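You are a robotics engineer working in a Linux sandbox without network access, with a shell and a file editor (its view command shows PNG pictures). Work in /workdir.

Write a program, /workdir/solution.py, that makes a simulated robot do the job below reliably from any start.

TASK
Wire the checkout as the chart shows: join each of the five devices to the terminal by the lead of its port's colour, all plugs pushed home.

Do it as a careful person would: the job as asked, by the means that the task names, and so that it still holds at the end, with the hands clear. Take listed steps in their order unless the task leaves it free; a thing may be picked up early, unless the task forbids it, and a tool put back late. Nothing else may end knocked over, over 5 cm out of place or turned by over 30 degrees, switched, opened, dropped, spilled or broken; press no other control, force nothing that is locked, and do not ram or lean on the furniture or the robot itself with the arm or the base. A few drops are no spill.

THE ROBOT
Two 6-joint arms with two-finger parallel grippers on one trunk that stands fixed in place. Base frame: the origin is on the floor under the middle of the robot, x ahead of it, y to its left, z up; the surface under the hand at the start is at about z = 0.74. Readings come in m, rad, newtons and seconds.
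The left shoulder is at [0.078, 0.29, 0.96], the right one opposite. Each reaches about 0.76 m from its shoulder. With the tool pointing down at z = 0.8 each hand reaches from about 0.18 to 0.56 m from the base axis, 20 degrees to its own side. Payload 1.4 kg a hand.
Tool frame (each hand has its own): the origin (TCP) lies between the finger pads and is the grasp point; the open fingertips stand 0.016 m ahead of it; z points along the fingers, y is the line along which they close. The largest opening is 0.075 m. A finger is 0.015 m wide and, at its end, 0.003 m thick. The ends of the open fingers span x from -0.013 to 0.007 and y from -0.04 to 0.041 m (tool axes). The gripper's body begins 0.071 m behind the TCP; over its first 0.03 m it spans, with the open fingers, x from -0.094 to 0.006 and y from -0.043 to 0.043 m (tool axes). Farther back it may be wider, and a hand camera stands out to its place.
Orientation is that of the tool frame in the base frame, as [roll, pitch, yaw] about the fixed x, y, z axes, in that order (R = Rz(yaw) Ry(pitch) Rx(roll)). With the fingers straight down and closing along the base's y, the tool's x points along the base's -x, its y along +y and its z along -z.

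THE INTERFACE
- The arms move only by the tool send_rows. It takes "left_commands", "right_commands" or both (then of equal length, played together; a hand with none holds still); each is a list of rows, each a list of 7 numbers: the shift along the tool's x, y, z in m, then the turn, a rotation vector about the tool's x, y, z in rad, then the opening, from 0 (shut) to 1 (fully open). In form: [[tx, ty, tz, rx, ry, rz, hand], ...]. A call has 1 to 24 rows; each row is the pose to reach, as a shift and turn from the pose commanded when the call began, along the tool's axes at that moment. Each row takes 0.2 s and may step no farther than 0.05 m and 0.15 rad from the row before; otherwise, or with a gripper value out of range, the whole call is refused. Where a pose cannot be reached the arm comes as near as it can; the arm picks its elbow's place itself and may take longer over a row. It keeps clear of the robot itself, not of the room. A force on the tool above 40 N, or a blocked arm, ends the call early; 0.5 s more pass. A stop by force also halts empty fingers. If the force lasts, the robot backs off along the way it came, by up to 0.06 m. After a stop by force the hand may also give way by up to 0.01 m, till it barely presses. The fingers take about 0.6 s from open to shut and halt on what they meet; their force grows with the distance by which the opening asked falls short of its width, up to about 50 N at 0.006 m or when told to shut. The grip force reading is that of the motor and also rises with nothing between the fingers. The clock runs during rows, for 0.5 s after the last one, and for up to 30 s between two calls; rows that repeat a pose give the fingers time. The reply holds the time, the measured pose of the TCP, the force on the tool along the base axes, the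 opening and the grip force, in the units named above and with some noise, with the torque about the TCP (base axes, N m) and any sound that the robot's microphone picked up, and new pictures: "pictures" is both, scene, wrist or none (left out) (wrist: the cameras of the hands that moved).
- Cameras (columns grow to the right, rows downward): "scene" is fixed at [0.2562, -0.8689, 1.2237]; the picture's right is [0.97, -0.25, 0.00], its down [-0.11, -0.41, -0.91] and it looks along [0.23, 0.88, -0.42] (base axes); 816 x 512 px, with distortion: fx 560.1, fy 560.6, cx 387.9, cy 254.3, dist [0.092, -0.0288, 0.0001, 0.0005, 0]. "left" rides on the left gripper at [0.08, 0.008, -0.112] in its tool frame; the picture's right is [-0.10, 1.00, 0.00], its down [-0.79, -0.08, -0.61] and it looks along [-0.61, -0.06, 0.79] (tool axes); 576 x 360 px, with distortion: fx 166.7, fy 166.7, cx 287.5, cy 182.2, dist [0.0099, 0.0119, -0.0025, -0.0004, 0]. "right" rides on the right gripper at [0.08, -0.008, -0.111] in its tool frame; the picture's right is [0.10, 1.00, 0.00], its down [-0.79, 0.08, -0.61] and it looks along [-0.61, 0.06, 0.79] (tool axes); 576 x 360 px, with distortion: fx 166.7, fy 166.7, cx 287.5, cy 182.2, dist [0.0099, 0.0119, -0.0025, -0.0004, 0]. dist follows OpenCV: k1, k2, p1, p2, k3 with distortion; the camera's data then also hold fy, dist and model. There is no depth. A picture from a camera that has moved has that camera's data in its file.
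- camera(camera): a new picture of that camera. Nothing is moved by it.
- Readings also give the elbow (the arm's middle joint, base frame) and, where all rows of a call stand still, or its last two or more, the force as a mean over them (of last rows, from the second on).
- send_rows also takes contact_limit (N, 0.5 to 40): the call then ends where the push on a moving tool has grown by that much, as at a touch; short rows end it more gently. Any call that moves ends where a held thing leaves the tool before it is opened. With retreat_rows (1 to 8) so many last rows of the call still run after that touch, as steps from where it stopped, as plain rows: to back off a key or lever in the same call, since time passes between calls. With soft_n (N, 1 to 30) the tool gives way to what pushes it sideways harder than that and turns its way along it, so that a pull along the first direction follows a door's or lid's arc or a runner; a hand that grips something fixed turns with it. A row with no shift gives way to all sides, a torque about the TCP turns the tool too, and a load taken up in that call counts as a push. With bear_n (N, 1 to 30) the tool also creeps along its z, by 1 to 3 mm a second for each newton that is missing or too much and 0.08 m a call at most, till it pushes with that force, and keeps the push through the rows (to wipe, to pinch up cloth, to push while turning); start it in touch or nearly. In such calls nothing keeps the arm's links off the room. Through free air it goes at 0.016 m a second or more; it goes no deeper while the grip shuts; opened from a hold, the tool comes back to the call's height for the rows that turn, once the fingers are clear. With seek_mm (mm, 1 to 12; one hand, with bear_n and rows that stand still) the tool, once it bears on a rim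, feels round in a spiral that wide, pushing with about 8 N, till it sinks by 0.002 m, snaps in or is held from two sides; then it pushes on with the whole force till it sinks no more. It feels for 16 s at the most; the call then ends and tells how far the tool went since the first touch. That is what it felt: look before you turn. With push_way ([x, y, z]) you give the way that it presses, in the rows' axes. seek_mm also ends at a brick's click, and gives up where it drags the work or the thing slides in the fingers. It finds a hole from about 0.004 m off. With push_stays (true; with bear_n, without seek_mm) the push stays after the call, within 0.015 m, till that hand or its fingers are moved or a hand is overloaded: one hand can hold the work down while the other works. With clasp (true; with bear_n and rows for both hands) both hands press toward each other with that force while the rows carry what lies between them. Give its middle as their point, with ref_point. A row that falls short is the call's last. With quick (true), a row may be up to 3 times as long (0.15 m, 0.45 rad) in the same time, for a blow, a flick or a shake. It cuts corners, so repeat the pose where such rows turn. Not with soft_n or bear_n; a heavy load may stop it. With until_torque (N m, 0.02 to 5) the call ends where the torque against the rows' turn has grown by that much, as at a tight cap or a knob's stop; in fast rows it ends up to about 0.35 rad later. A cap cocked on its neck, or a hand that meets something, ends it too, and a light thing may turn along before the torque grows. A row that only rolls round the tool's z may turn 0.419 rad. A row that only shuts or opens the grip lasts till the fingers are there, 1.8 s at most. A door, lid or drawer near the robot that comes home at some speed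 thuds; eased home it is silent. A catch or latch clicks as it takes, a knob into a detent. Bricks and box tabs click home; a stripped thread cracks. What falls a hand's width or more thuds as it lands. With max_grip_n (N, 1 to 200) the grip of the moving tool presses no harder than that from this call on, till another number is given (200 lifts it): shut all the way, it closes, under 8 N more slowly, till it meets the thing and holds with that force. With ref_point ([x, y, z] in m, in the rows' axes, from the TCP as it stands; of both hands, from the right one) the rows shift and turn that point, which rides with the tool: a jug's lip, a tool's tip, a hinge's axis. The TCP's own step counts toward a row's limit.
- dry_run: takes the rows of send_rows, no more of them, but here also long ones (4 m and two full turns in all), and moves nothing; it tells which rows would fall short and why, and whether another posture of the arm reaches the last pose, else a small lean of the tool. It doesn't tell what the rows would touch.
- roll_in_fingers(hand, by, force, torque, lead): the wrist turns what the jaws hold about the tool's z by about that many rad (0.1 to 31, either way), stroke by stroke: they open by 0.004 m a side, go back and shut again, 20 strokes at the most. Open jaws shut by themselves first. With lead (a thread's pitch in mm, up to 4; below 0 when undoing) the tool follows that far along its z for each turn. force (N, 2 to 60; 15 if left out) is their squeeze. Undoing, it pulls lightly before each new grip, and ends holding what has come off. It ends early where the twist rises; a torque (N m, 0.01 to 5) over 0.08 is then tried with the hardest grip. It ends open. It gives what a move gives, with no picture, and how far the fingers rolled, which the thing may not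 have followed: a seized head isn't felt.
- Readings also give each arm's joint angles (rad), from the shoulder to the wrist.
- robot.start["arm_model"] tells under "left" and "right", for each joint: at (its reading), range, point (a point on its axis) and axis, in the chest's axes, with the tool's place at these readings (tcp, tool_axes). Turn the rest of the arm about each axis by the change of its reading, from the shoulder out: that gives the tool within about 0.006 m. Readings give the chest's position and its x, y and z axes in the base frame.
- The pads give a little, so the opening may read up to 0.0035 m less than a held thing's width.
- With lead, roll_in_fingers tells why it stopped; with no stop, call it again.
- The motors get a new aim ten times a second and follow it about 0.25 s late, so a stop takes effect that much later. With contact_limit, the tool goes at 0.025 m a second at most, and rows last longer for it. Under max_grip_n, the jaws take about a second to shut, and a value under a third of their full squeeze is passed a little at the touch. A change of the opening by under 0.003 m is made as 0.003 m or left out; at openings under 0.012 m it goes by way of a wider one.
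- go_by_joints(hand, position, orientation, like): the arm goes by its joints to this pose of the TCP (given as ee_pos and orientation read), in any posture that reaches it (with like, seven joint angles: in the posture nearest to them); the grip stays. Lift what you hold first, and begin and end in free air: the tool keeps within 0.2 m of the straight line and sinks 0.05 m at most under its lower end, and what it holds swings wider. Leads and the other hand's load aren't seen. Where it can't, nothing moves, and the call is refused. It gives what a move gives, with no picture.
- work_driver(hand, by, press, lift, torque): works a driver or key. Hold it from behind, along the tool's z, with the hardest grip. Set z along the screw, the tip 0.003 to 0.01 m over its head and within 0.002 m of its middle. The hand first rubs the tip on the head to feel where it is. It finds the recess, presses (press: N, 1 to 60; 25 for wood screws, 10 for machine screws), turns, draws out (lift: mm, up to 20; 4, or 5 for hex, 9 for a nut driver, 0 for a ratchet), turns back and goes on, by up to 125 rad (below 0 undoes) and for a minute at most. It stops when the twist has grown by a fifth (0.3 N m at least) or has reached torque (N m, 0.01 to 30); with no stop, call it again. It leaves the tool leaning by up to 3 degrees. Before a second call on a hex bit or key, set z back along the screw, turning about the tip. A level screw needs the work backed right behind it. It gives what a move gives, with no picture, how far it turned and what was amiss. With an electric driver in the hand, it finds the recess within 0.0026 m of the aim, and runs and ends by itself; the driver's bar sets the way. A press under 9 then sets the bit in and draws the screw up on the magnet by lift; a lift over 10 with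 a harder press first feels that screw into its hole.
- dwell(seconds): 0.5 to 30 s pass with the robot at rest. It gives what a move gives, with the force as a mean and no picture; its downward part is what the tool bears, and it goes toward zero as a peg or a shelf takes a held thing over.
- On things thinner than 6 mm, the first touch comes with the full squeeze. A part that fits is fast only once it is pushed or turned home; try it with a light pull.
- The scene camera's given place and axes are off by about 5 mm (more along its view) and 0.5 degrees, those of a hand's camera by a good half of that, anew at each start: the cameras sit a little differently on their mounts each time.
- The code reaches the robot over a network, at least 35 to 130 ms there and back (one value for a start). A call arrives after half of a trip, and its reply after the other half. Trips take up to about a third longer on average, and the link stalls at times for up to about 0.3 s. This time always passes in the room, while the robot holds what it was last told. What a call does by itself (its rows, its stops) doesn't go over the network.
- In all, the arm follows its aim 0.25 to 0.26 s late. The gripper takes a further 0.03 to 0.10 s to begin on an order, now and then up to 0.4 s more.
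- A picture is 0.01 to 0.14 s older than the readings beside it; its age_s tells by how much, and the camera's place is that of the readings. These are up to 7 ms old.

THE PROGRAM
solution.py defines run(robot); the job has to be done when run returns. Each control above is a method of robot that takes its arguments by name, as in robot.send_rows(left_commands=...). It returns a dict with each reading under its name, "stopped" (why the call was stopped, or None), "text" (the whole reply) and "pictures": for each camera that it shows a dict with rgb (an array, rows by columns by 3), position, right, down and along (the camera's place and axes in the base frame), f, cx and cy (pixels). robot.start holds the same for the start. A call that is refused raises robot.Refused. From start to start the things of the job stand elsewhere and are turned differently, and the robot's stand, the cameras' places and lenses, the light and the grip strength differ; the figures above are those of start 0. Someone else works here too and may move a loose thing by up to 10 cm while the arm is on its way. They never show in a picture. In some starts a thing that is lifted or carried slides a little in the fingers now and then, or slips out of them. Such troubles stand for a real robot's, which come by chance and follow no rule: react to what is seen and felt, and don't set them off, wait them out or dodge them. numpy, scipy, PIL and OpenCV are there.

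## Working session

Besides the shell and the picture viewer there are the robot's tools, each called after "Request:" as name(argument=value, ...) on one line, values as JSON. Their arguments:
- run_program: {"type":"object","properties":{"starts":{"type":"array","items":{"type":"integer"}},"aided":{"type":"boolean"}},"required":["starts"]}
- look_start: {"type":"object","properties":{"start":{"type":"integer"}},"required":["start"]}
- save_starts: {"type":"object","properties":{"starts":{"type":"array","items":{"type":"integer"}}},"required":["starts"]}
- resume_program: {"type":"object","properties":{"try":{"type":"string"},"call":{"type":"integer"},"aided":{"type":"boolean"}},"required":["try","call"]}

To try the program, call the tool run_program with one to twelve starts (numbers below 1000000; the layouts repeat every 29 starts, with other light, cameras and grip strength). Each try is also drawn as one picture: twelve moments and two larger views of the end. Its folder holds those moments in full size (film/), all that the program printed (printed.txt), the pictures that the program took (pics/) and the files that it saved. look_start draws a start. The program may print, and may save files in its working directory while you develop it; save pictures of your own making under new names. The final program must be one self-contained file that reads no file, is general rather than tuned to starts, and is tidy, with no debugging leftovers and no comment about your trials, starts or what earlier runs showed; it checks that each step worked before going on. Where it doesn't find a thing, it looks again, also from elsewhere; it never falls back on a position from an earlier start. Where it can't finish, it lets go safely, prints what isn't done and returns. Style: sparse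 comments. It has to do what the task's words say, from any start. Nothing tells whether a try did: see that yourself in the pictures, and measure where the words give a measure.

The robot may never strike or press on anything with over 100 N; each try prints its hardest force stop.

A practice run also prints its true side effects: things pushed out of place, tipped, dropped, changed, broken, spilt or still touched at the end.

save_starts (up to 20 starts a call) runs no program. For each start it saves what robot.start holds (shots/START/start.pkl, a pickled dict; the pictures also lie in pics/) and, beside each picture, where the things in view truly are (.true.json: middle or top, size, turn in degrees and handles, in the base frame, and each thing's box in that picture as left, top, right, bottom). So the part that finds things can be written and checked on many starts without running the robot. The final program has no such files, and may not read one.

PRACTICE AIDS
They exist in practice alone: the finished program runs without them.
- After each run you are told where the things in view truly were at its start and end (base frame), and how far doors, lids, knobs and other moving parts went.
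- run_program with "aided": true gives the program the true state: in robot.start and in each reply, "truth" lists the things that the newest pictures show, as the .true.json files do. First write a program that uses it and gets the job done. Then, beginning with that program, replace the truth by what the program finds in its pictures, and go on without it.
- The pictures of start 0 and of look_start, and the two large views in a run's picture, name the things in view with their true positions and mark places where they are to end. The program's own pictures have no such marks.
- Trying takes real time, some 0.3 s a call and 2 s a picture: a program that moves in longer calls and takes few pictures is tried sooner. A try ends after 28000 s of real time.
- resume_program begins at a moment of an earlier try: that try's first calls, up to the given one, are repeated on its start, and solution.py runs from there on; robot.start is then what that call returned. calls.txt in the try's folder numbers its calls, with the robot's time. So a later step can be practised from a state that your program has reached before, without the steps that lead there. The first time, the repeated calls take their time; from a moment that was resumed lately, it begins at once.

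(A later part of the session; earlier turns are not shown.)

```bash
cd /workdir; cat src/d_job.py
```

```text
class Grip:
    """A way to take a plug by its sides. With flip the hand faces the cable.

    The hand leans sideways by lean as it takes the plug, and by roll at the port.
    With skew it comes down turned, and the fingers draw the plug round as they shut.
    """

    def __init__(self, arm, tilt, back=0.0, flip=0.0, lean=0.0, roll=0.0, skew=0.0):
        self.arm, self.tilt, self.back, self.flip = arm, tilt, back, flip
        self.lean, self.roll, self.skew = lean, roll, skew

    def pose(self, middle, yaw, lift=0.0, rolled=False):
        R = turn((self.lean + rolled * self.roll) * heading(yaw)) @ hand_axes(yaw + self.flip + self.skew, self.tilt)
        return middle - self.back * heading(yaw) - 0.016 * R[:, 2] + (lift - 0.003) * UP, R

    def shut(self):
        """The same grip once the plug is in line with the fingers."""
        return Grip(self.arm, self.tilt, self.back, self.flip, self.lean, self.roll)


class Hold:
    """A plug in a hand, kept in the frame of that hand's camera."""

    def __init__(self, view, plug):
        self.arm, self.colour, self.width = view.arm, plug.colour, view.opening
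        self.roll = 0.0
        self.take(view, plug)

    def take(self, view, plug):
        self.middle, self.axes = (plug.middle - view.eye) @ view.R, view.R.T @ plug.axes

    def plug(self):
        eye, R = self.arm.camera(self.arm.angles())
        return Plug(self.colour, eye + R @ self.middle, R @ self.axes)

    def nose(self):
        """How far the plug's body stands out before the middle of the fingertips."""
        plug, (p, R) = self.plug(), self.arm.pose()
        return BODY[0] + (plug.middle - p - 0.016 * R[:, 2]) @ plug.axes[:, 0]

    def pose_for(self, middle, axes):
        """The hand's pose that puts the plug there, rolled about its pin if the reach asks for it."""
        plug = self.plug()
        p, R = self.arm.pose()
        swing = axes @ turn([self.roll, 0, 0]) @ plug.axes.T
        return middle + swing @ (p - plug.middle), swing @ R


class Hands:
    """Looking, taking, carrying and plugging in."""

    def __init__(self, robot):
        self.arms = [Arm(robot, "left"), Arm(robot, "right")]
        self.row = Row(self.arms)
        self.active, self.roll_way = None, 1

    def travel(self, arm, p, R, opening, height=0.85):
        """Move an empty hand over the leads to a pose, with the other one out of the way."""
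        if arm is not self.active:
            self.stow(self.arms[arm is self.arms[0]])
            self.active = arm
        if arm.pose()[0][2] < 0.8:
            arm.rise(0.83)
        arm.grip = opening / 0.075
        start, axes = arm.pose()
        swing = np.linalg.norm(turn_between(axes, R))
        if np.linalg.norm((p - start)[:2]) > 0.015 or swing > 0.3:
            if start[2] < height - 0.01:
                arm.rise(height)
            if swing > 2:
                between = np.r_[(start + p)[:2] / 2, max(height, start[2])]
                arm.glide(between, hand_axes(np.arctan2(*(between - arm.shoulder)[1::-1]), 0.2))
            arm.glide(np.r_[p[:2], max(height, p[2])] if p[2] < height - 0.01 else p, R)
            if p[2] >= height - 0.01:
                return
        arm.move(p, R)

    def stow(self, arm):
        start = arm.pose()[0]
        rest = np.array([0.33, 0.34 * arm.side, 0.97])
        if np.linalg.norm(start - rest) > 0.03:
            if start[2] < 0.86:
                arm.rise(0.88)
            arm.glide(rest, hand_axes(0.0, 0.35))

    def look(self, arm, rough=False):
        view = arm.picture()
        view.good = self.row.register(view, rough)
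        note("look", view)  #D
        return view

    def stand(self, arms, place, depth, z, yaw, tilt, leeway=0.3):
        """An arm and its pose in front of the row, at that place or as near to it as can be reached."""
        R = hand_axes(self.row.yaw + yaw, tilt)
        for shift in sorted(np.arange(-leeway, leeway + 0.01, 0.03), key=abs):
            p = self.row.point(place + shift, depth, z)
            arm = max(arms, key=lambda arm: min(arm.ease(p, R), 0.15) + 0.01 * (arm is self.active))
            if arm.ease(p, R) > 0.04:
                return arm, p, R
        return None

    def look_from(self, arm, p, R, height=0.85, rough=False):
        self.travel(arm, p, R, 0.0, height)
        return self.look(arm, rough)

    def look_down(self, place, depth):
        """A picture of the counter round a spot, from as nearly above it as an arm can get."""
        for tilt, back, leeway in ((0.0, -0.01, 0), (0.0, -0.06, 0), (0.25, -0.01, 0), (0.25, 0.05, 0.3)):
            stand = self.stand(self.arms, place, depth + back, 0.89, 0.0, tilt, leeway)
            if stand:
                return self.look_from(*stand)
        raise Unreachable("a part of the counter is out of sight")

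    def find_row(self):
        for radius, z in ((0.32, 0.88), (0.37, 0.87), (0.29, 0.84)):
            for arm, yaw in zip(self.arms * 2, (0.0, 0.0, 0.75, -0.75)):
                p = (radius + 0.07 * abs(yaw)) * heading(yaw + 0.2 * arm.side * (yaw == 0)) + z * UP
                self.travel(arm, p, hand_axes(yaw, 0.5), 0.0)
                view = arm.picture()
                if self.row.begin(view):
                    return view
        raise Trouble("the ports were not found")

    def look_at_row(self, arms, place, depth, z, yaw, tilt):
        stand = self.stand(arms, place, depth, z, yaw, tilt)
        try:
            view = stand and self.look_from(*stand, z, rough=True)
            if view and (view.good or len(self.row.views) > 7):
                self.row.discover(view)
        except Trouble as trouble:
            print(f"A look at the ports failed: {trouble}")

    def survey(self):
        """Find the ten ports, and let both arms learn their errors from them."""
        row = self.row
        first = self.find_row()
        place = row.spot(first.tcp)[0]
        stands = [(0.0, 0.17, 0.85, 0.0, 0.55), (0.05, 0.14, 0.83, 0.3, 0.6), (0.12, 0.12, 0.86, -0.3, 0.4)]
        for arm in sorted(self.arms, key=lambda arm: arm is not first.arm):
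            for shift, depth, z, yaw, tilt in stands:
                self.look_at_row([arm], place + shift * arm.side, depth, z, yaw * arm.side, tilt)
        for lap in range(4):
            places = np.linspace(row.places.min() - 0.03, row.places.max() + 0.03, 5 + lap % 2)
            for i, place in enumerate(places if self.active.side < 0 else places[::-1]):
                self.look_at_row(self.arms, place, 0.09, 0.82, 0.25 * (-1) ** (i + lap), 0.5 + 0.12 * (i % 2))
            for view in row.views:
                row.discover(view)
                row.measure(view, 0.004)
            row.prune()
            row.adjust(3)
            if row.complete:
                for arm in self.arms:
                    arm.wall = row.along, row.places.max() + WALL
                return
        raise Trouble("not all ports were found")

    def fits(self, grip, middle, yaw, margin=0.0):
        """Whether a grip can be taken on a plug at that place, clear of the devices and the plugs in them."""
        row, arm = self.row, grip.arm
        p, R = grip.pose(middle, yaw)
        parts = p + np.vstack([HAND, arm.mount[0] + box_corners(0.018)]) @ R.T
        place, depth = row.spot(parts).T
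        if np.any(row.covers(parts) & (parts[:, 2] < DEVICE_TOP)):
            return False
        low = (depth < 0.04) & (parts[:, 2] < 0.79)
        if any(port.filled and np.any(np.abs(place[low] - row.place(port)) < 0.011) for port in row.ports):
            return False
        return min(arm.ease(p + lift * UP, R) for lift in (0.0, 0.06)) > margin

    def choose(self, grips, middle, yaw):
        """Those of the grips that can be taken on a plug at that place, the handy ones first."""
        return sorted((grip for grip in grips if self.fits(grip, middle, yaw)), key=lambda grip: (
            not self.fits(grip, middle, yaw, 0.06),
            grip.flip + abs(grip.tilt - 0.6) + 3 * abs(grip.lean) + abs(grip.skew),
            -grip.arm.ease(*grip.pose(middle, yaw))))

    def grips(self, middle, yaw, plain=False):
        """All upright grips on a plug, or else those that turn or lean away from what is in the way."""
        arms = self.arms
        upright = [Grip(arm, *way, flip) for flip in (0.0, np.pi) for way in TAKING for arm in arms]
        skewed = [Grip(arm, tilt, skew=skew) for skew in SKEWS for tilt in (0.6, 0.72, 0.3) for arm in arms]
        leaning = [Grip(arm, *way, lean=lean) for lean in (0.3, -0.3, 0.45, -0.45) for way in LEANING for arm in arms]
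        tiers = (self.choose(grips, middle, yaw) for grips in ((upright,) if plain else (upright, skewed, leaning)))
        return next(filter(None, tiers), [])

    def pluggers(self, port, tiers=PLUGGING):
        """The plainest grips that can put a plug into a port. A round pin may be rolled for more reach."""
        row, place = self.row, self.row.place(port)
        middles = [row.point(place, BODY[0] + out, PORT_Z) for out in (0.0, PIN[port.colour] + 0.011)]
        for ways in tiers:
            for roll in (0.0, 0.25, 0.45) if port.colour in ROUND_PINS else (0.0,):
                grips = [Grip(arm, *way, roll=roll * np.sign(place - row.spot(arm.shoulder)[0]))
                         for way in ways for arm in self.arms]
                grips = [grip for grip in grips if all(
                    grip.arm.ease(*grip.pose(middle, row.yaw, rolled=True)) > 0.02 for middle in middles)]
                if grips:
                    return grips
        return []

    def hover(self, grip, plug):
        """Look at a loose plug from close above it. Gives the plug as it lies now, and the view."""
        arm = grip.arm
        p, R = grip.pose(plug.middle, plug.yaw, 0.07)
        self.travel(arm, p, R, OPEN + 0.02 * abs(grip.skew), p[2] if arm.pose()[0][2] < 0.84 else 0.85)
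        view = self.look(arm)
        found = find_plugs(view, self.row, plug.colour)
        near = [new for new in found if np.linalg.norm(new.middle - plug.middle) < 0.025]
        same = fit_plug(view, self.row, plug, LYING * 0.4)
        if same.score > 0.36 and all(np.linalg.norm(new.middle - same.middle) > 0.015 for new in near):
            return same, view
        if not near:
            raise Missed(f"the {plug.colour} plug is not where it was seen")
        return min(near, key=lambda new: np.linalg.norm(new.middle - plug.middle)), view

    def close_on(self, grip, plug, lift, seated=False, flatten=False):
        """Lower the open fingers round a plug and shut them. Gives a view of it."""
        arm = grip.arm
        miss = arm.lower(*grip.pose(plug.middle, plug.yaw, lift, seated))
        if np.linalg.norm(miss[:2]) > 0.005 or miss[2] + lift > 0.009:
            raise Missed(f"the fingers did not get round the {plug.colour} plug")
        if flatten:
            # In a light grip the plug can turn, and lies down flat as it is pressed on the counter.
            arm.set_grip(0.0, 3)
            arm.pulse(plug.middle, -9 * UP)
        arm.set_grip(0.0)
        view = self.look(arm)
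        note("shut", arm, grip.pose(plug.middle, plug.yaw, lift)[0], lift)  #D
        if 0.0142 < arm.opening < 0.016 and not seated:
            self.roll_over(grip, plug)
            raise Missed(f"the {plug.colour} plug stood on its side")
        if not 0.016 < arm.opening < 0.0178:
            raise Missed(f"the {plug.colour} plug was gripped askew, or along with a cable")
        return view

    def roll_over(self, grip, plug):
        """Lay a plug flat that is held by its top and bottom. The two ways take turns, as the cable may resist one."""
        arm, middle = grip.arm, plug.middle + 0.004 * UP
        for self.roll_way in (-self.roll_way, self.roll_way):
            leaning = Grip(arm, grip.tilt, grip.back, grip.flip, 0.95 * self.roll_way)
            p, R = leaning.pose(middle, plug.yaw)
            if self.fits(leaning, middle, plug.yaw) and self.row.spot(p - 0.2 * R[:, 2])[1] > 0.06:
                note("==== roll", self.roll_way)  #D
                arm.move(p + 0.02 * UP, R, 0.025, [grip.pose(middle, plug.yaw, 0.02)])
                arm.lower(p, R)
                arm.set_grip(0.024)
                return arm.move(p - 0.03 * R[:, 2], R, 0.01)

    def grasp(self, grip, plug):
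        """Take a plug from the counter; a second time if it does not seem to lie flat."""
        arm, row, colour = grip.arm, self.row, plug.colour
        arm.move(*grip.pose(plug.middle, plug.yaw, 0.032))
        view = self.look(arm)
        plug = fit_plug(view, row, plug, LYING * [0.2, 0.5, 1, 1, 1, 0.3])
        note("low", plug)  #D
        if plug.score < 0.3:
            raise Missed(f"the {colour} plug is not where it was seen")
        view = self.close_on(grip, plug, 0.003 * cable_at(view, plug, (-0.012, 0.008), COLOURS))
        plug = self.gripped(view, grip, plug)
        if plug.score < 0.8 and abs(best_fit(view, row, plug, ASKEW, SLIDES).axes[2, 0]) > 0.08:
            arm.set_grip(0.026)
            arm.move(*grip.shut().pose(plug.middle, plug.yaw, 0.012))
            view = self.close_on(grip.shut(), plug, 0.003, flatten=True)
            plug = self.gripped(view, grip, plug)
        return Hold(view, plug)

    def gripped(self, view, grip, plug):
        """The plug as it lies once the fingers have drawn it into line."""
        across = view.tool[:, 1]
        middle = plug.middle + across * ((view.tcp - plug.middle) @ across)
        plug = Plug(plug.colour, middle, turn((np.arctan2(-across[0], across[1]) - grip.flip) * UP))
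        fitted = fit_plug(view, self.row, plug, GRIPPED)
        if abs((fitted.middle - middle) @ plug.axes[:, 0] - 0.001) > 0.004:
            fitted = fit_plug(view, self.row, plug, GRIPPED * [0.01, 1, 1, 1, 1, 1])
        note("hold", Hold(view, plug), fitted)  #D
        return fitted

    def grasp_seated(self, grip, plug):
        arm = grip.arm
        self.travel(arm, *grip.pose(plug.middle, plug.yaw, 0.05, True), OPEN, 0.83)
        arm.move(*grip.pose(plug.middle, plug.yaw, 0.028, True))
        self.look(arm)
        view = self.close_on(grip, plug, 0.002, True)
        hold = Hold(view, Plug(plug.colour, plug.middle, plug.axes @ turn([grip.roll, 0, 0])))
        hold.roll = grip.roll
        return hold

    def back_out(self, hold, grip):
        """Draw the held plug back along the counter, from under a cable."""
        plug = hold.plug()
        for back in (0.04, 0.025):
            if self.fits(grip.shut(), plug.middle - back * plug.axes[:, 0], plug.yaw):
                p, R = hold.arm.pose()
                return hold.arm.move(p - back * plug.axes[:, 0] + 0.002 * UP, R, 0.01)

    def check(self, hold):
        """Look at the held plug, and note it if it has slid. Tells whether it sits well enough to be plugged in."""
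        view, before = self.look(hold.arm), hold.plug()
        same = fit_plug(view, self.row, before, CARRIED)
        note("check", hold, same)  #D
        if same.score > 0.75:
            return True
        slid, askew = (best_fit(view, self.row, before, spread, SLIDES) for spread in (SLID, ASKEW))
        note("slid", hold, slid)  #D
        note("slid", hold, askew)  #D
        pitch = (askew.axes - before.axes)[2, 0]
        if abs(pitch) > 0.09 and askew.score - max(same.score, slid.score) > (0.25 if hold.colour == "white" else 0.14):
            note("taken askew")  #D
            hold.take(view, askew)
            return askew.score > 0.6 and -0.27 < pitch < 0.15
        if slid.score - same.score > 0.25:
            note("taken slid")  #D
            hold.take(view, slid)
            return slid.score > 0.6
        return same.score > 0.4

    def carried(self, hold, place, depth, yaw, dip=0.0):
        """The hand's pose with the plug above a spot, or as near to that as the arm can get with ease."""
        poses = [hold.pose_for(self.row.point(place, max(depth - inward, min(depth, 0.045)), CARRY_Z + lift),
                               turn(yaw * UP) @ turn([0, dip, 0])) for inward, lift in DODGES]
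        return next((pose for gap, margin in ((0.015, 0.1), (0.0, 0.1), (0.0, 0.0)) for pose in poses
                     if hold.arm.clearance(*pose) > gap and hold.arm.ease(*pose) > margin), poses[0])

    def carry(self, hold, place, depth, yaw):
        """Bring the held plug over the others to above a spot. A loose lead is towed well out from the ports."""
        plug, corner = hold.plug(), self.row.spot(TRUNK)[0]
        start, now = self.row.spot(plug.middle)
        stops = [(start, max(now, 0.045), yaw + wrap(plug.yaw - yaw))]
        if start > corner > place:
            stops.append((corner, 0.045, (stops[0][2] + yaw) / 2))
        if len(self.row.free(hold.colour)) == 2 and abs(place - start) > 0.15:
            berth = max(depth, 0.12) if self.row.cornered(start) else 0.19
            stops += [(0.8 * stops[-1][0] + 0.2 * place, berth, yaw), (place, berth, yaw)]
        stops = np.array(stops + [(place, depth, yaw)])
        stops = [stop for a, b in zip(stops, stops[1:])
                 for stop in np.linspace(a, b, 2 + int(np.linalg.norm((b - a) / [0.019, 0.019, 0.06])))[:-1]]
        # With the plug's tip dipped the hand stands more upright, and takes less room.
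        for dip in (0.0, 0.25, 0.45):
            poses = [self.carried(hold, *stop, dip) for stop in stops]
            if min(hold.arm.clearance(*pose) for pose in poses) > 0.015:
                break
        while poses and hold.arm.ease(*poses[0]) < -0.1:
            poses.pop(0)
        note("route", dip, [mm(np.r_[self.row.spot(p), p[2]]).round().tolist() for p, R in poses[::3]])  #D
        hold.arm.move(*self.carried(hold, place, depth, yaw), 0.02, poses)

    def lay(self, hold, place, depth, yaw):
        hold.roll = 0.0
        self.carry(hold, place, depth, yaw)
        p, R = hold.pose_for(self.row.point(place, depth, LEVEL), turn(yaw * UP))
        hold.arm.move(p + 0.02 * UP, R, 0.012)
        hold.arm.lower(p, R)

    def insert(self, hold, grip, port, fussy):
        row, arm = self.row, hold.arm
        place, depth = row.place(port), 0.03 + BODY[0] + PIN[port.colour]
        hold.roll = grip.roll
        self.carry(hold, place + 0.03 * np.sign(row.spot(arm.shoulder)[0] - place), depth, row.yaw)
        if not (self.check(hold) and hold.nose() > 0.01) and fussy:
            raise Trouble(f"the {hold.colour} plug sits badly in the fingers")
        arm.move(*self.carried(hold, place, depth, row.yaw), 0.02)
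        heights, height, free = [0.002, -0.002, 0.0], 0.0003, True
        for _ in range(4):
            if free:
                arm.move(*self.run_up(hold, port, [0, 0, height]), 0.01)
                self.approach(hold, port, height)
            depths = self.press(hold, port)
            if port.filled:
                return
            plug, miss = hold.plug(), self.offset(hold, port)
            if len(depths) > 3 or not free:
                # Wedged: the pin is in the hole, but not in line with it.
                hold.axes = hold.axes @ turn([0, 0.05 if miss[2] > -0.0005 else -0.05, 0])
                hold.middle = hold.middle - hold.axes[:, 2] * (miss[2] + (hold.plug().tip - plug.tip)[2])
                height, free = 0.0003, self.pull(hold, port)
                if not free:
                    arm.shift(*self.toward(hold, port, [miss[0], 0, 0]))
            elif abs(depths[0] - 0.002) > 0.002:
                # The camera is least sure along its line of sight; a tip that met the face tells that error.
                hold.middle = hold.middle * (1 - (depths[0] - 0.0015) / (hold.middle @ hold.axes[:, 0]))
            elif heights:
                height = heights.pop(0)
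        raise Trouble(f"the {hold.colour} plug did not go in")

    def offset(self, hold, port):
        """The plug's tip from the port's middle: inward, along the row and up."""
        return (hold.plug().tip - self.row.middle(port)) @ turn(self.row.yaw * UP)

    def toward(self, hold, port, offset):
        """The hand's pose that puts the tip at that offset, with the plug pointing down a little."""
        level = turn(self.row.yaw * UP)
        axes = level @ turn([0, 0.015, 0])
        return hold.pose_for(self.row.middle(port) + level @ offset - axes[:, 0] * (BODY[0] + PIN[port.colour]), axes)

    def run_up(self, hold, port, offset):
        """The hand's pose with the tip some way before a port, as far as there is room."""
        poses = [self.toward(hold, port, offset - np.array([gap, 0, 0])) for gap in (0.028, 0.022, 0.016, 0.011)]
        return next((pose for pose in poses if hold.arm.ease(*pose) > 0.06), poses[-1])

    def approach(self, hold, port, height):
        """Step up to the port until the tip enters or stalls. Steady steps keep the joints' friction on one side."""
        arm, looked, stalls = hold.arm, False, 0
        for _ in range(24):
            if not looked and self.offset(hold, port)[0] > -0.013:
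                looked = self.look(arm)
            depth = self.offset(hold, port)[0]
            if depth > 0.004 or stalls == 3:
                break
            arm.shift(*self.toward(hold, port, [depth + (0.006 if depth < -0.009 else 0.003), 0, height]), 0.8)
            stalls = stalls + 1 if depth > -0.005 and self.offset(hold, port)[0] < depth + 0.0007 else 0
            note("step", self, hold, port)  #D

    def press(self, hold, port):
        """Push ever harder, while that helps, until the plug snaps home. Gives the depth after each push."""
        arm, depths = hold.arm, []
        arm.heard.discard("snap")
        for force in (6, 12, 22, 24, 27, 30):
            if force > 22 and (depths[-1] < depths[0] + 0.0013 or depths[-1] < depths[-2] - 0.001 or arm.adrift == 2):
                break
            q = arm.angles()
            travel = arm.solve(*self.toward(hold, port, self.offset(hold, port) + [0.002, 0, 0]), q)[0] - q
            # A plug wedges when its rear rides up or sinks, so the push slants against that.
            slant = np.clip(0.06 + 80 * self.offset(hold, port)[2], -0.2, 0.3)
            arm.pulse(hold.plug().tip, force * (self.row.inward - slant * UP), travel)
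            depths.append(self.offset(hold, port)[0])
            note("lean", self, hold, port, force)  #D
            port.filled = "snap" in arm.heard
            if port.filled:
                break
        arm.relax()
        note("end", self, hold, port)  #D
        return depths

    def pull(self, hold, port):
        """Draw a plug back from its port, ever harder if it is caught. Tells whether it came out."""
        arm, heard = hold.arm, set(hold.arm.heard)
        for force in (6, 13, 16, 19, 23, 27, 0):
            if self.offset(hold, port)[0] < 0:
                port.filled, arm.heard = False, heard
                arm.move(*self.run_up(hold, port, self.offset(hold, port) * [0, 1, 1]), 0.01)
                return True
            if force:
                arm.pulse(hold.plug().tip, -force * self.row.inward)
        arm.relax()
        return False

    def pinch(self, grip, spot, yaw, way):
        """Pinch a cable that lies on the counter, and draw it that way."""
        arm, row = grip.arm, self.row
        p, R = grip.pose(row.point(*spot, TABLE + 0.002), yaw)
        self.travel(arm, p + 0.03 * UP, R, OPEN)
        try:
            arm.lower(p, R)
            arm.set_grip(0.0)
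            arm.move(p + 0.008 * UP, R, 0.01)
            arm.move(*grip.pose(row.point(*spot + way, TABLE + 0.01), yaw), 0.012)
        finally:
            self.let_go(arm)

    def let_go(self, arm):
        arm.set_grip(0.027)
        p = arm.pose()[0]
        arm.rise(p[2] + 0.03, 0.01, -0.003 * self.row.inward * (self.row.spot(p)[1] < 0.035))
        arm.rise(p[2] + 0.07)


def cable_at(view, plug, span, colours):
    """Whether a lead of one of these colours lies beside a plug, along that stretch of it."""
    x, y = np.meshgrid(np.arange(*span, 0.002), np.outer([-1, 1], np.linspace(0.014, 0.02, 4)))
    points = plug.middle + np.dstack([x, y, np.full(x.shape, -0.004)]) @ plug.axes.T
    seen = view.sees(points) & (points[..., 2] < PORT_Z)
    return any(np.any(view.sample(points, colour_mask(view, colour))[seen] > 0.6) for colour in colours)
```

```bash
cd /workdir; cat src/c_plug.py; cat src/z_dev.py
```

```text
class Plug:
    """A plug's body: its middle, and axes that point to the tip, to its left and up."""

    def __init__(self, colour, middle, axes, score=0.0):
        self.colour, self.middle, self.axes, self.score = colour, middle, axes, score

    @property
    def yaw(self):
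        return np.arctan2(self.axes[1, 0], self.axes[0, 0])

    @property
    def tip(self):
        return self.middle + self.axes[:, 0] * (BODY[0] + PIN[self.colour])


def box_corners(half):
    return np.array([[x, y, z] for x in (-1, 1) for y in (-1, 1) for z in (-1, 1)]) * half


def plug_shape(yaw, lean):
    """A lying plug as it shows on a millimetre map of the counter, for a line of sight with that lean."""
    shape = np.zeros((71, 71), np.uint8)
    boot = np.vstack([box_corners([0, half, half]) - [x, 0, 0] for x, half in ((0.015, 0.0042), (0.025, 0.0028))])
    for part in (box_corners(BODY), boot, box_corners([0.005, 0.0018, 0.0018]) - [0.029, 0, 0]):
        part = part @ turn(yaw * UP).T
        flat = (part[:, :2] + part[:, 2:] * lean) * 1000 + 35
        cv2.fillConvexPoly(shape, cv2.convexHull(np.int32(flat * 16)), 255, cv2.LINE_AA, 4)
    return cv2.GaussianBlur(shape.astype(np.float32), (0, 0), 1.2)


def colour_mask(view, colour):
    """From 0 to 1: how surely each pixel belongs to a lead of that colour."""
    rgb = cv2.GaussianBlur(view.rgb, (0, 0), 0.6)
    return np.clip(tint(rgb, colour) / (rgb.max(2) + 25) / FULL_TINT[colour], 0, 1).astype(np.float32)


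def find_plugs(view, row, colour):
    """The plugs of a colour that lie on the counter in a view, best first."""
    x, y = np.meshgrid(*(np.arange(-340, 341) * 0.001 + centre for centre in view.eye[:2]))
    ground = np.dstack([x, y, np.full(x.shape, LEVEL)])
    chart = view.sample(ground, colour_mask(view, colour))
    room = ndimage.gaussian_filter(ndimage.distance_transform_edt(chart > 0.5), 2)
    seated = [row.seat(port).middle for port in row.of_colour(colour) if port.filled]
    plugs = []
    for i, j in np.argwhere((room == ndimage.maximum_filter(room, 21)) & (room > 5) & (room < 18)):
        point = ground[i, j]
        lean = (point - view.eye)[:2] / (view.eye[2] - LEVEL)
        if min(i, j, 680 - i, 680 - j) < 48 or np.linalg.norm(lean) > 1.6 or not view.sees(point):
            continue
        if row.covers(point) or any(
                np.linalg.norm(view.on_level(view.project(at), LEVEL)[0] - point) < 0.012 for at in seated):
            continue
        window = chart[i - 47:i + 48, j - 47:j + 48]
        score, (dj, di), yaw = max(
            (*cv2.minMaxLoc(cv2.matchTemplate(window, plug_shape(yaw, lean), cv2.TM_CCOEFF_NORMED))[1::2], yaw)
            for yaw in np.arange(-np.pi, np.pi, np.pi / 18))
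        plug = Plug(colour, ground[i + di - 12, j + dj - 12], turn(yaw * UP), score)
        if score > 0.6:
            plug = fit_plug(view, row, plug, LYING)
            plug.score *= score
            if plug.score > 0.38 and view.sees(plug.middle + box_corners(BODY) @ plug.axes.T).all():
                plugs.append(plug)
    plugs.sort(key=lambda plug: -plug.score)
    return [plug for i, plug in enumerate(plugs)
            if all(np.linalg.norm(plug.middle - other.middle) > 0.015 for other in plugs[:i])]


def outline_misses(view, row, plug, smooth, reach):
    """Points of the body's outline, their outward directions in the picture, and where the edge is found."""
    corners = plug.middle + box_corners(BODY - ROUNDING) @ plug.axes.T
    pixels = view.project(corners)
    hull = cv2.convexHull(pixels.astype(np.float32), returnPoints=False)[:, 0]
    points, normals = [], []
    for a, b in zip(hull, np.roll(hull, -1)):
        edge = pixels[b] - pixels[a]
        count = int(np.linalg.norm(edge) / 1.2)
        for share in (np.arange(count) + 0.5) / max(count, 1):
            points.append(corners[a] + share * (corners[b] - corners[a]))
            normals.append(np.array([edge[1], -edge[0]]) / np.linalg.norm(edge))
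    points, normals = np.array(points), np.array(normals)
    slope = (view.project(points[:, None] + 1e-5 * np.eye(3)) - view.project(points)[:, None]) / 1e-5
    slope = np.einsum("nij,nj->ni", slope, normals)
    steps = np.arange(-reach - 1.5, reach + 1.6, 0.25)
    offsets = ROUNDING * np.linalg.norm(slope, axis=1)[:, None] + steps
    at = (view.project(points)[:, None] + offsets[..., None] * normals[:, None]).astype(np.float32)
    across, middle = cv2.remap(smooth, at[..., 0], at[..., 1], cv2.INTER_CUBIC), len(steps) // 2
    inside = across[:, middle - 12:middle - 7].mean(1)
    contrast = inside - across[:, middle + 8:middle + 13].mean(1)
    if plug.colour != "white":
        contrast -= 0.8 * contrast.mean(1, keepdims=True)
    contrast /= np.linalg.norm(contrast, axis=1, keepdims=True) + 1e-6
    fall = -ndimage.gaussian_filter1d(np.einsum("nij,nj->ni", across, contrast), 2.5, order=1)
    top = fall[:, 6:-6].argmax(1) + 6
    before, height, after = (fall[np.arange(len(top)), top + k] for k in (-1, 0, 1))
    miss = steps[top] + 0.125 * (before - after) / np.minimum(before - 2 * height + after, -1e-6)
    clear = ~row.on_plate(view, at[:, middle], plug.colour)
    sharp = np.clip(height / max(np.percentile(height, 50), 1.0), 0, 1) * (height >= np.maximum(before, after))
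    sharp *= tint(inside, plug.colour) > 0.2 * FULL_TINT[plug.colour] * (inside.max(1) + 25)
    return points[clear], slope[clear], miss[clear], (sharp * (sharp > 0.3))[clear]


def fit_plug(view, row, plug, spread):
    """Fit the body's outline. Spread says how far it may shift and turn in its own axes; the score is the share met."""
    smooth = cv2.GaussianBlur(view.rgb, (0, 0), 0.5)
    fitted, change = plug, np.zeros(6)
    for reach in (4, 3, 2, 1.5, 1.5):
        points, slope, miss, sharp = outline_misses(view, row, fitted, smooth, reach)
        J = np.c_[slope @ plug.axes, np.cross(points - fitted.middle, slope) @ plug.axes]
        step = np.zeros(6)
        for _ in range(3):
            weight = (sharp / 0.5) ** 2 / (1 + ((miss - J @ step) / (0.3 * reach)) ** 2)
            step = np.linalg.solve((J.T * weight) @ J + np.diag(spread ** -2),
                                   J.T @ (weight * miss) - change / spread ** 2)
        change += step
        fitted = Plug(plug.colour, plug.middle + plug.axes @ change[:3], plug.axes @ turn(change[3:]),
                      np.sum((sharp > 0) & (np.abs(miss - J @ step) < 0.8)) / max(len(miss), 20))
    return fitted


def best_fit(view, row, plug, spread, shifts):
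    return max((fit_plug(view, row, Plug(plug.colour, plug.middle + plug.axes @ shift, plug.axes), spread)
                for shift in shifts), key=lambda fitted: fitted.score)


class Counter:
    """What was last seen in front of the row: the loose plugs, and a map of the leads and the free room."""

    def __init__(self, row):
        self.row = row
        self.plugs = {colour: [] for colour in COLOURS}
        places = np.arange(row.places.min() - 0.25, row.places.max() + 0.25, CELL)
        self.spots = np.dstack(np.meshgrid(places, np.arange(0, 0.33, CELL)))
        self.owner = np.full(self.spots.shape[:2], "", object)
        self.hints = dict.fromkeys(COLOURS, np.array([row.places.mean(), 0.12]))

    def missing(self, colour):
        return len(self.row.free(colour)) - len(self.plugs[colour])

    def update(self, view):
        reach = 1.3 * (view.eye[2] - TABLE)
        points = self.row.point(self.spots[..., :1], self.spots[..., 1:], TABLE + 0.003)
        seen = view.sees(points) & (np.linalg.norm((points - view.eye)[..., :2], axis=-1) < reach)
        rgb = view.sample(points, cv2.GaussianBlur(view.rgb, (0, 0), 1.0)) / COUNTER_RGB
        bare = (rgb.mean(-1) > 0.45) & (rgb[..., 1] > 0.87 * rgb.max(-1)) & (rgb.min(-1) > 0.85 * rgb.max(-1))
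        owner = np.where(bare, "free", "other").astype(object)
        owner[view.sample(points, colour_mask(view, "white")) > 0.8] = "white"
        for colour in COLOURS[:4]:
            core = view.sample(points, colour_mask(view, colour)) > 0.1
            owner[core | ndimage.binary_dilation(core, np.ones((3, 3))) & np.isin(owner, ("other", "white"))] = colour
        # What is wider than a plug is no part of a lead.
        bulky = ndimage.minimum_filter((owner != "free") & view.sees(points), 9)
        owner[ndimage.maximum_filter(bulky, 15) & (owner != "free")] = "other"
        self.owner[seen] = owner[seen]
        for colour in COLOURS:
            found = find_plugs(view, self.row, colour)
            old = [plug for plug in self.plugs[colour]
                   if all(np.linalg.norm(plug.middle - new.middle) > 0.02 for new in found)
                   and (np.linalg.norm((plug.middle - view.eye)[:2]) > 0.75 * reach
                        or not view.sees(plug.middle + 1.5 * box_corners(BODY)).all())]
            self.plugs[colour] = (found + old)[:len(self.row.free(colour))]

    def forget(self, colour, hint):
        """The lead has been moved, to about there."""
        self.plugs[colour].clear()
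        self.owner[self.owner == colour] = "free"
        self.hints[colour] = hint

    def whereabouts(self, colour):
        cells = self.spots[(self.owner == colour) & (self.spots[..., 1] > 0.04)]
        spot = np.median(cells, 0) if len(cells) > 25 else self.hints[colour]
        return np.array([spot[0], np.clip(spot[1], 0.08, 0.19)])

    def strands(self, colour):
        """Spots and yaws where the bare cable lies in the open, the best ones to pinch first."""
        row, own, room = self.row, self.owner == colour, self.room(colour)
        cells, found = self.spots[own], []
        plugs = [row.spot(plug.middle) for plug in self.plugs[colour]]
        seats = [[row.place(port), 0] for port in row.of_colour(colour) if port.filled]
        for spot, free in zip(cells, room[own]):
            near = cells[np.linalg.norm(cells - spot, axis=1) < 0.014]
            if len(near) < 5 or spot[1] < 0.05 or free < 0.012 or any(
                    np.linalg.norm(near.mean(0) - strand[1]) < 0.007 for strand in found):
                continue
            (across, along), axes = np.linalg.eigh(np.cov(near.T))
            to_plug = min((np.linalg.norm(spot - plug) for plug in plugs), default=0.1)
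            to_seat = min((np.linalg.norm(spot - seat) for seat in seats), default=0.2)
            if across < 0.4 * along and to_plug > 0.03 and to_seat > 0.09:
                cost = to_plug - to_seat - 3 * min(free, 0.03) - spot[1]
                found.append((cost, near.mean(0), row.yaw + np.arctan2(axes[0, 1], -axes[1, 1])))
        return [strand[1:] for strand in sorted(found, key=lambda strand: strand[0])]

    def room(self, colour):
        """For each cell, how far it is from anything but bare counter and the lead of that colour."""
        own = ndimage.binary_dilation(self.owner == colour, iterations=2)
        return CELL * ndimage.distance_transform_edt(own | (self.owner == "free"))

    def cover(self, colour, spots):
        """Below 1 where the lead of that colour will lie once it is wired."""
        first, last = map(self.row.place, self.row.of_colour(colour))
        size = [(last - first) / 2 + 0.045, 0.18 - 0.2 * (last - first)]
        return np.linalg.norm((spots - [(first + last) / 2, 0]) / size, 3, axis=-1)




import pickle, time, traceback
np.set_printoptions(precision=4, suppress=True, linewidth=170)
LOG = []; EV = []
NOTES = open('notes.txt', 'w')
def say(*a): print(*a, file=NOTES, flush=True)
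class Rec:
    def __init__(s, robot):
        s.robot = robot; s.Refused = robot.Refused; s.start = robot.start; LOG.append(robot.start); s.n = 0; s.last = robot.start; s.truth = robot.start.get('truth', [])
    def send_rows(s, **k):
        r = s.robot.send_rows(**k); s.n += 1; r['call'] = s.n; r['args'] = k; LOG.append(r); s.last = r
        if r.get('truth') and r.get('pictures'): s.truth = r['truth']
        if s.n > 2200: raise RuntimeError('cap')
        if r['stopped']: say(s.n, '  STOPPED', r['stopped'][:70])
        if 'out of reach' in r['text']: say(s.n, '  STOPPED short', r['text'].partition('can: ')[2][:90].split('\n')[0])
        if 'heard' in r['text']: say(s.n, '  ', heard(r))
        return r
    def camera(s, **k):
        s.n += 1; r = s.robot.camera(**k); LOG.append(dict(call=s.n)); return r
def mm(x): return np.round(np.array(x) * 1000, 1)
def heard(r): return [l for l in r['text'].split('\n') if 'heard' in l]
def note(tag, *a):
    n = REC.n
    if tag == 'look':
        v = a[0]; v.call = n; v.keep = np.clip(v.rgb * 0.7 + 0.5, 0, 255).astype(np.uint8); REC.last['pictures'][v.arm.name]['rgb'] = None; v.reply = {k: x for k, x in REC.last.items() if k != 'pictures'}; v.command = v.arm.command
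        say(n, 'look', v.arm.name, len(v.marks), mm(v.slack))
    elif tag == 'plugs':
        j = a[0]; say(n, 'plugs', ' '.join(c[0] + ':' + ','.join('(%.0f %.0f %.0f)' % (*j.row.spot(p.middle) * 1000, np.degrees(wrap(p.yaw - j.row.yaw))) for p in ps) for c, ps in j.counter.plugs.items()))
    elif tag == 'low': say(n, 'low', a[0].middle, round(np.degrees(a[0].yaw), 1), round(a[0].score, 2))
    elif tag == 'shut': say(n, 'shut', mm(a[0].pose()[0] - a[1]), a[0].opening, 'lift', a[2])
    elif tag in ('shift', 'wire'):
        j, p, g, t = a; say(n, '====', tag, p.colour, mm(j.row.spot(p.middle)), round(np.degrees(wrap(p.yaw - j.row.yaw))), g.arm.name, g.tilt, 'f'*round(g.flip/3)+'l'*bool(g.lean)+'s'*bool(g.skew)+'r'*round(abs(g.roll)*4), '->', (mm(t[:2]), round(np.degrees(t[2] - j.row.yaw))) if tag == 'shift' else mm(j.row.place(t)), 't', REC.last['t'])
    elif tag == 'seat':
        j, port, p = a; s = j.row.seat(port); say(n, 'seat', port.colour, mm(j.row.place(port)), mm((p.middle - s.middle) @ s.axes), round(p.score, 2))
    elif tag in ('hold', 'check', 'slid'):
        h, p = a; o = h.plug(); P, R = h.arm.pose()
        T = [t for t in REC.last.get('truth', []) if t['name'] == h.colour + ' plug']
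        if T: tag += ' true %d' % (min(T, key=lambda t: np.linalg.norm(t['centre'] - p.middle))['tilt'] - 90)
        say(n, tag, 'moved', mm((p.middle - o.middle) @ o.axes), np.degrees(o.axes.T @ turn_between(o.axes, p.axes)).round(1), 'tip', mm((p.tip - o.tip) @ o.axes), 'score %.2f' % p.score, 'from tcp', mm((p.middle - P) @ p.axes), 'pitch %.1f' % np.degrees(p.axes[2, 0]))
    elif tag in ('step', 'lean', 'end'):
        j, h, port = a[:3]; e = np.degrees(turn_between(turn(j.row.yaw * UP), h.plug().axes)).round(1); pl = h.plug()
        T = [t for t in REC.last.get('truth', []) if t['name'] == port.colour + ' plug']
        t = min(T, key=lambda t: np.linalg.norm(t['centre'] - pl.middle)) if T else None
        EV.append((n, tag, port.colour, j.row.place(port), h.arm.name, j.offset(h, port), pl.middle, pl.axes, t, a[3:], 'snap' in h.arm.heard))
        say(n, ' ', tag, mm(j.offset(h, port)), e, *a[3:], *((mm(t['centre']), t['yaw'], t['tilt']) if t else ()))
    else: say(n, tag, *a)
def save(job):
    for a in job.arms: a.robot = None
    for v in job.row.views: v.rgb = v.__dict__.pop('keep', np.zeros((360, 576, 3), np.uint8))
    def plain(o): return {k: x for k, x in o.__dict__.items() if k not in ('arm', 'marks', 'robot')}
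    for r in LOG[1:]:
        for k, p in r.get('pictures', {}).items(): p['rgb'] = None
    pickle.dump(dict(log=LOG, ev=EV, arms=[plain(a) for a in job.arms], row=(job.row.yaw, job.row.distance, job.row.places), ports=[plain(p) for p in job.row.ports],
        views=[dict(plain(v), side=v.arm.name, marks=[(job.row.ports.index(m[0]), *m[1:]) for m in v.marks]) for v in job.row.views]), open('log.pkl', 'wb'))
def run(robot):
    global REC
    REC = Rec(robot); job = Job(REC)
    try: main(job)
    except Exception as e: say(traceback.format_exc()); print('CRASH', repr(e)[:100])
    print('cpu', time.process_time(), 'FILLED', sum(p.filled for p in job.row.ports), job.failures); save(job)
```

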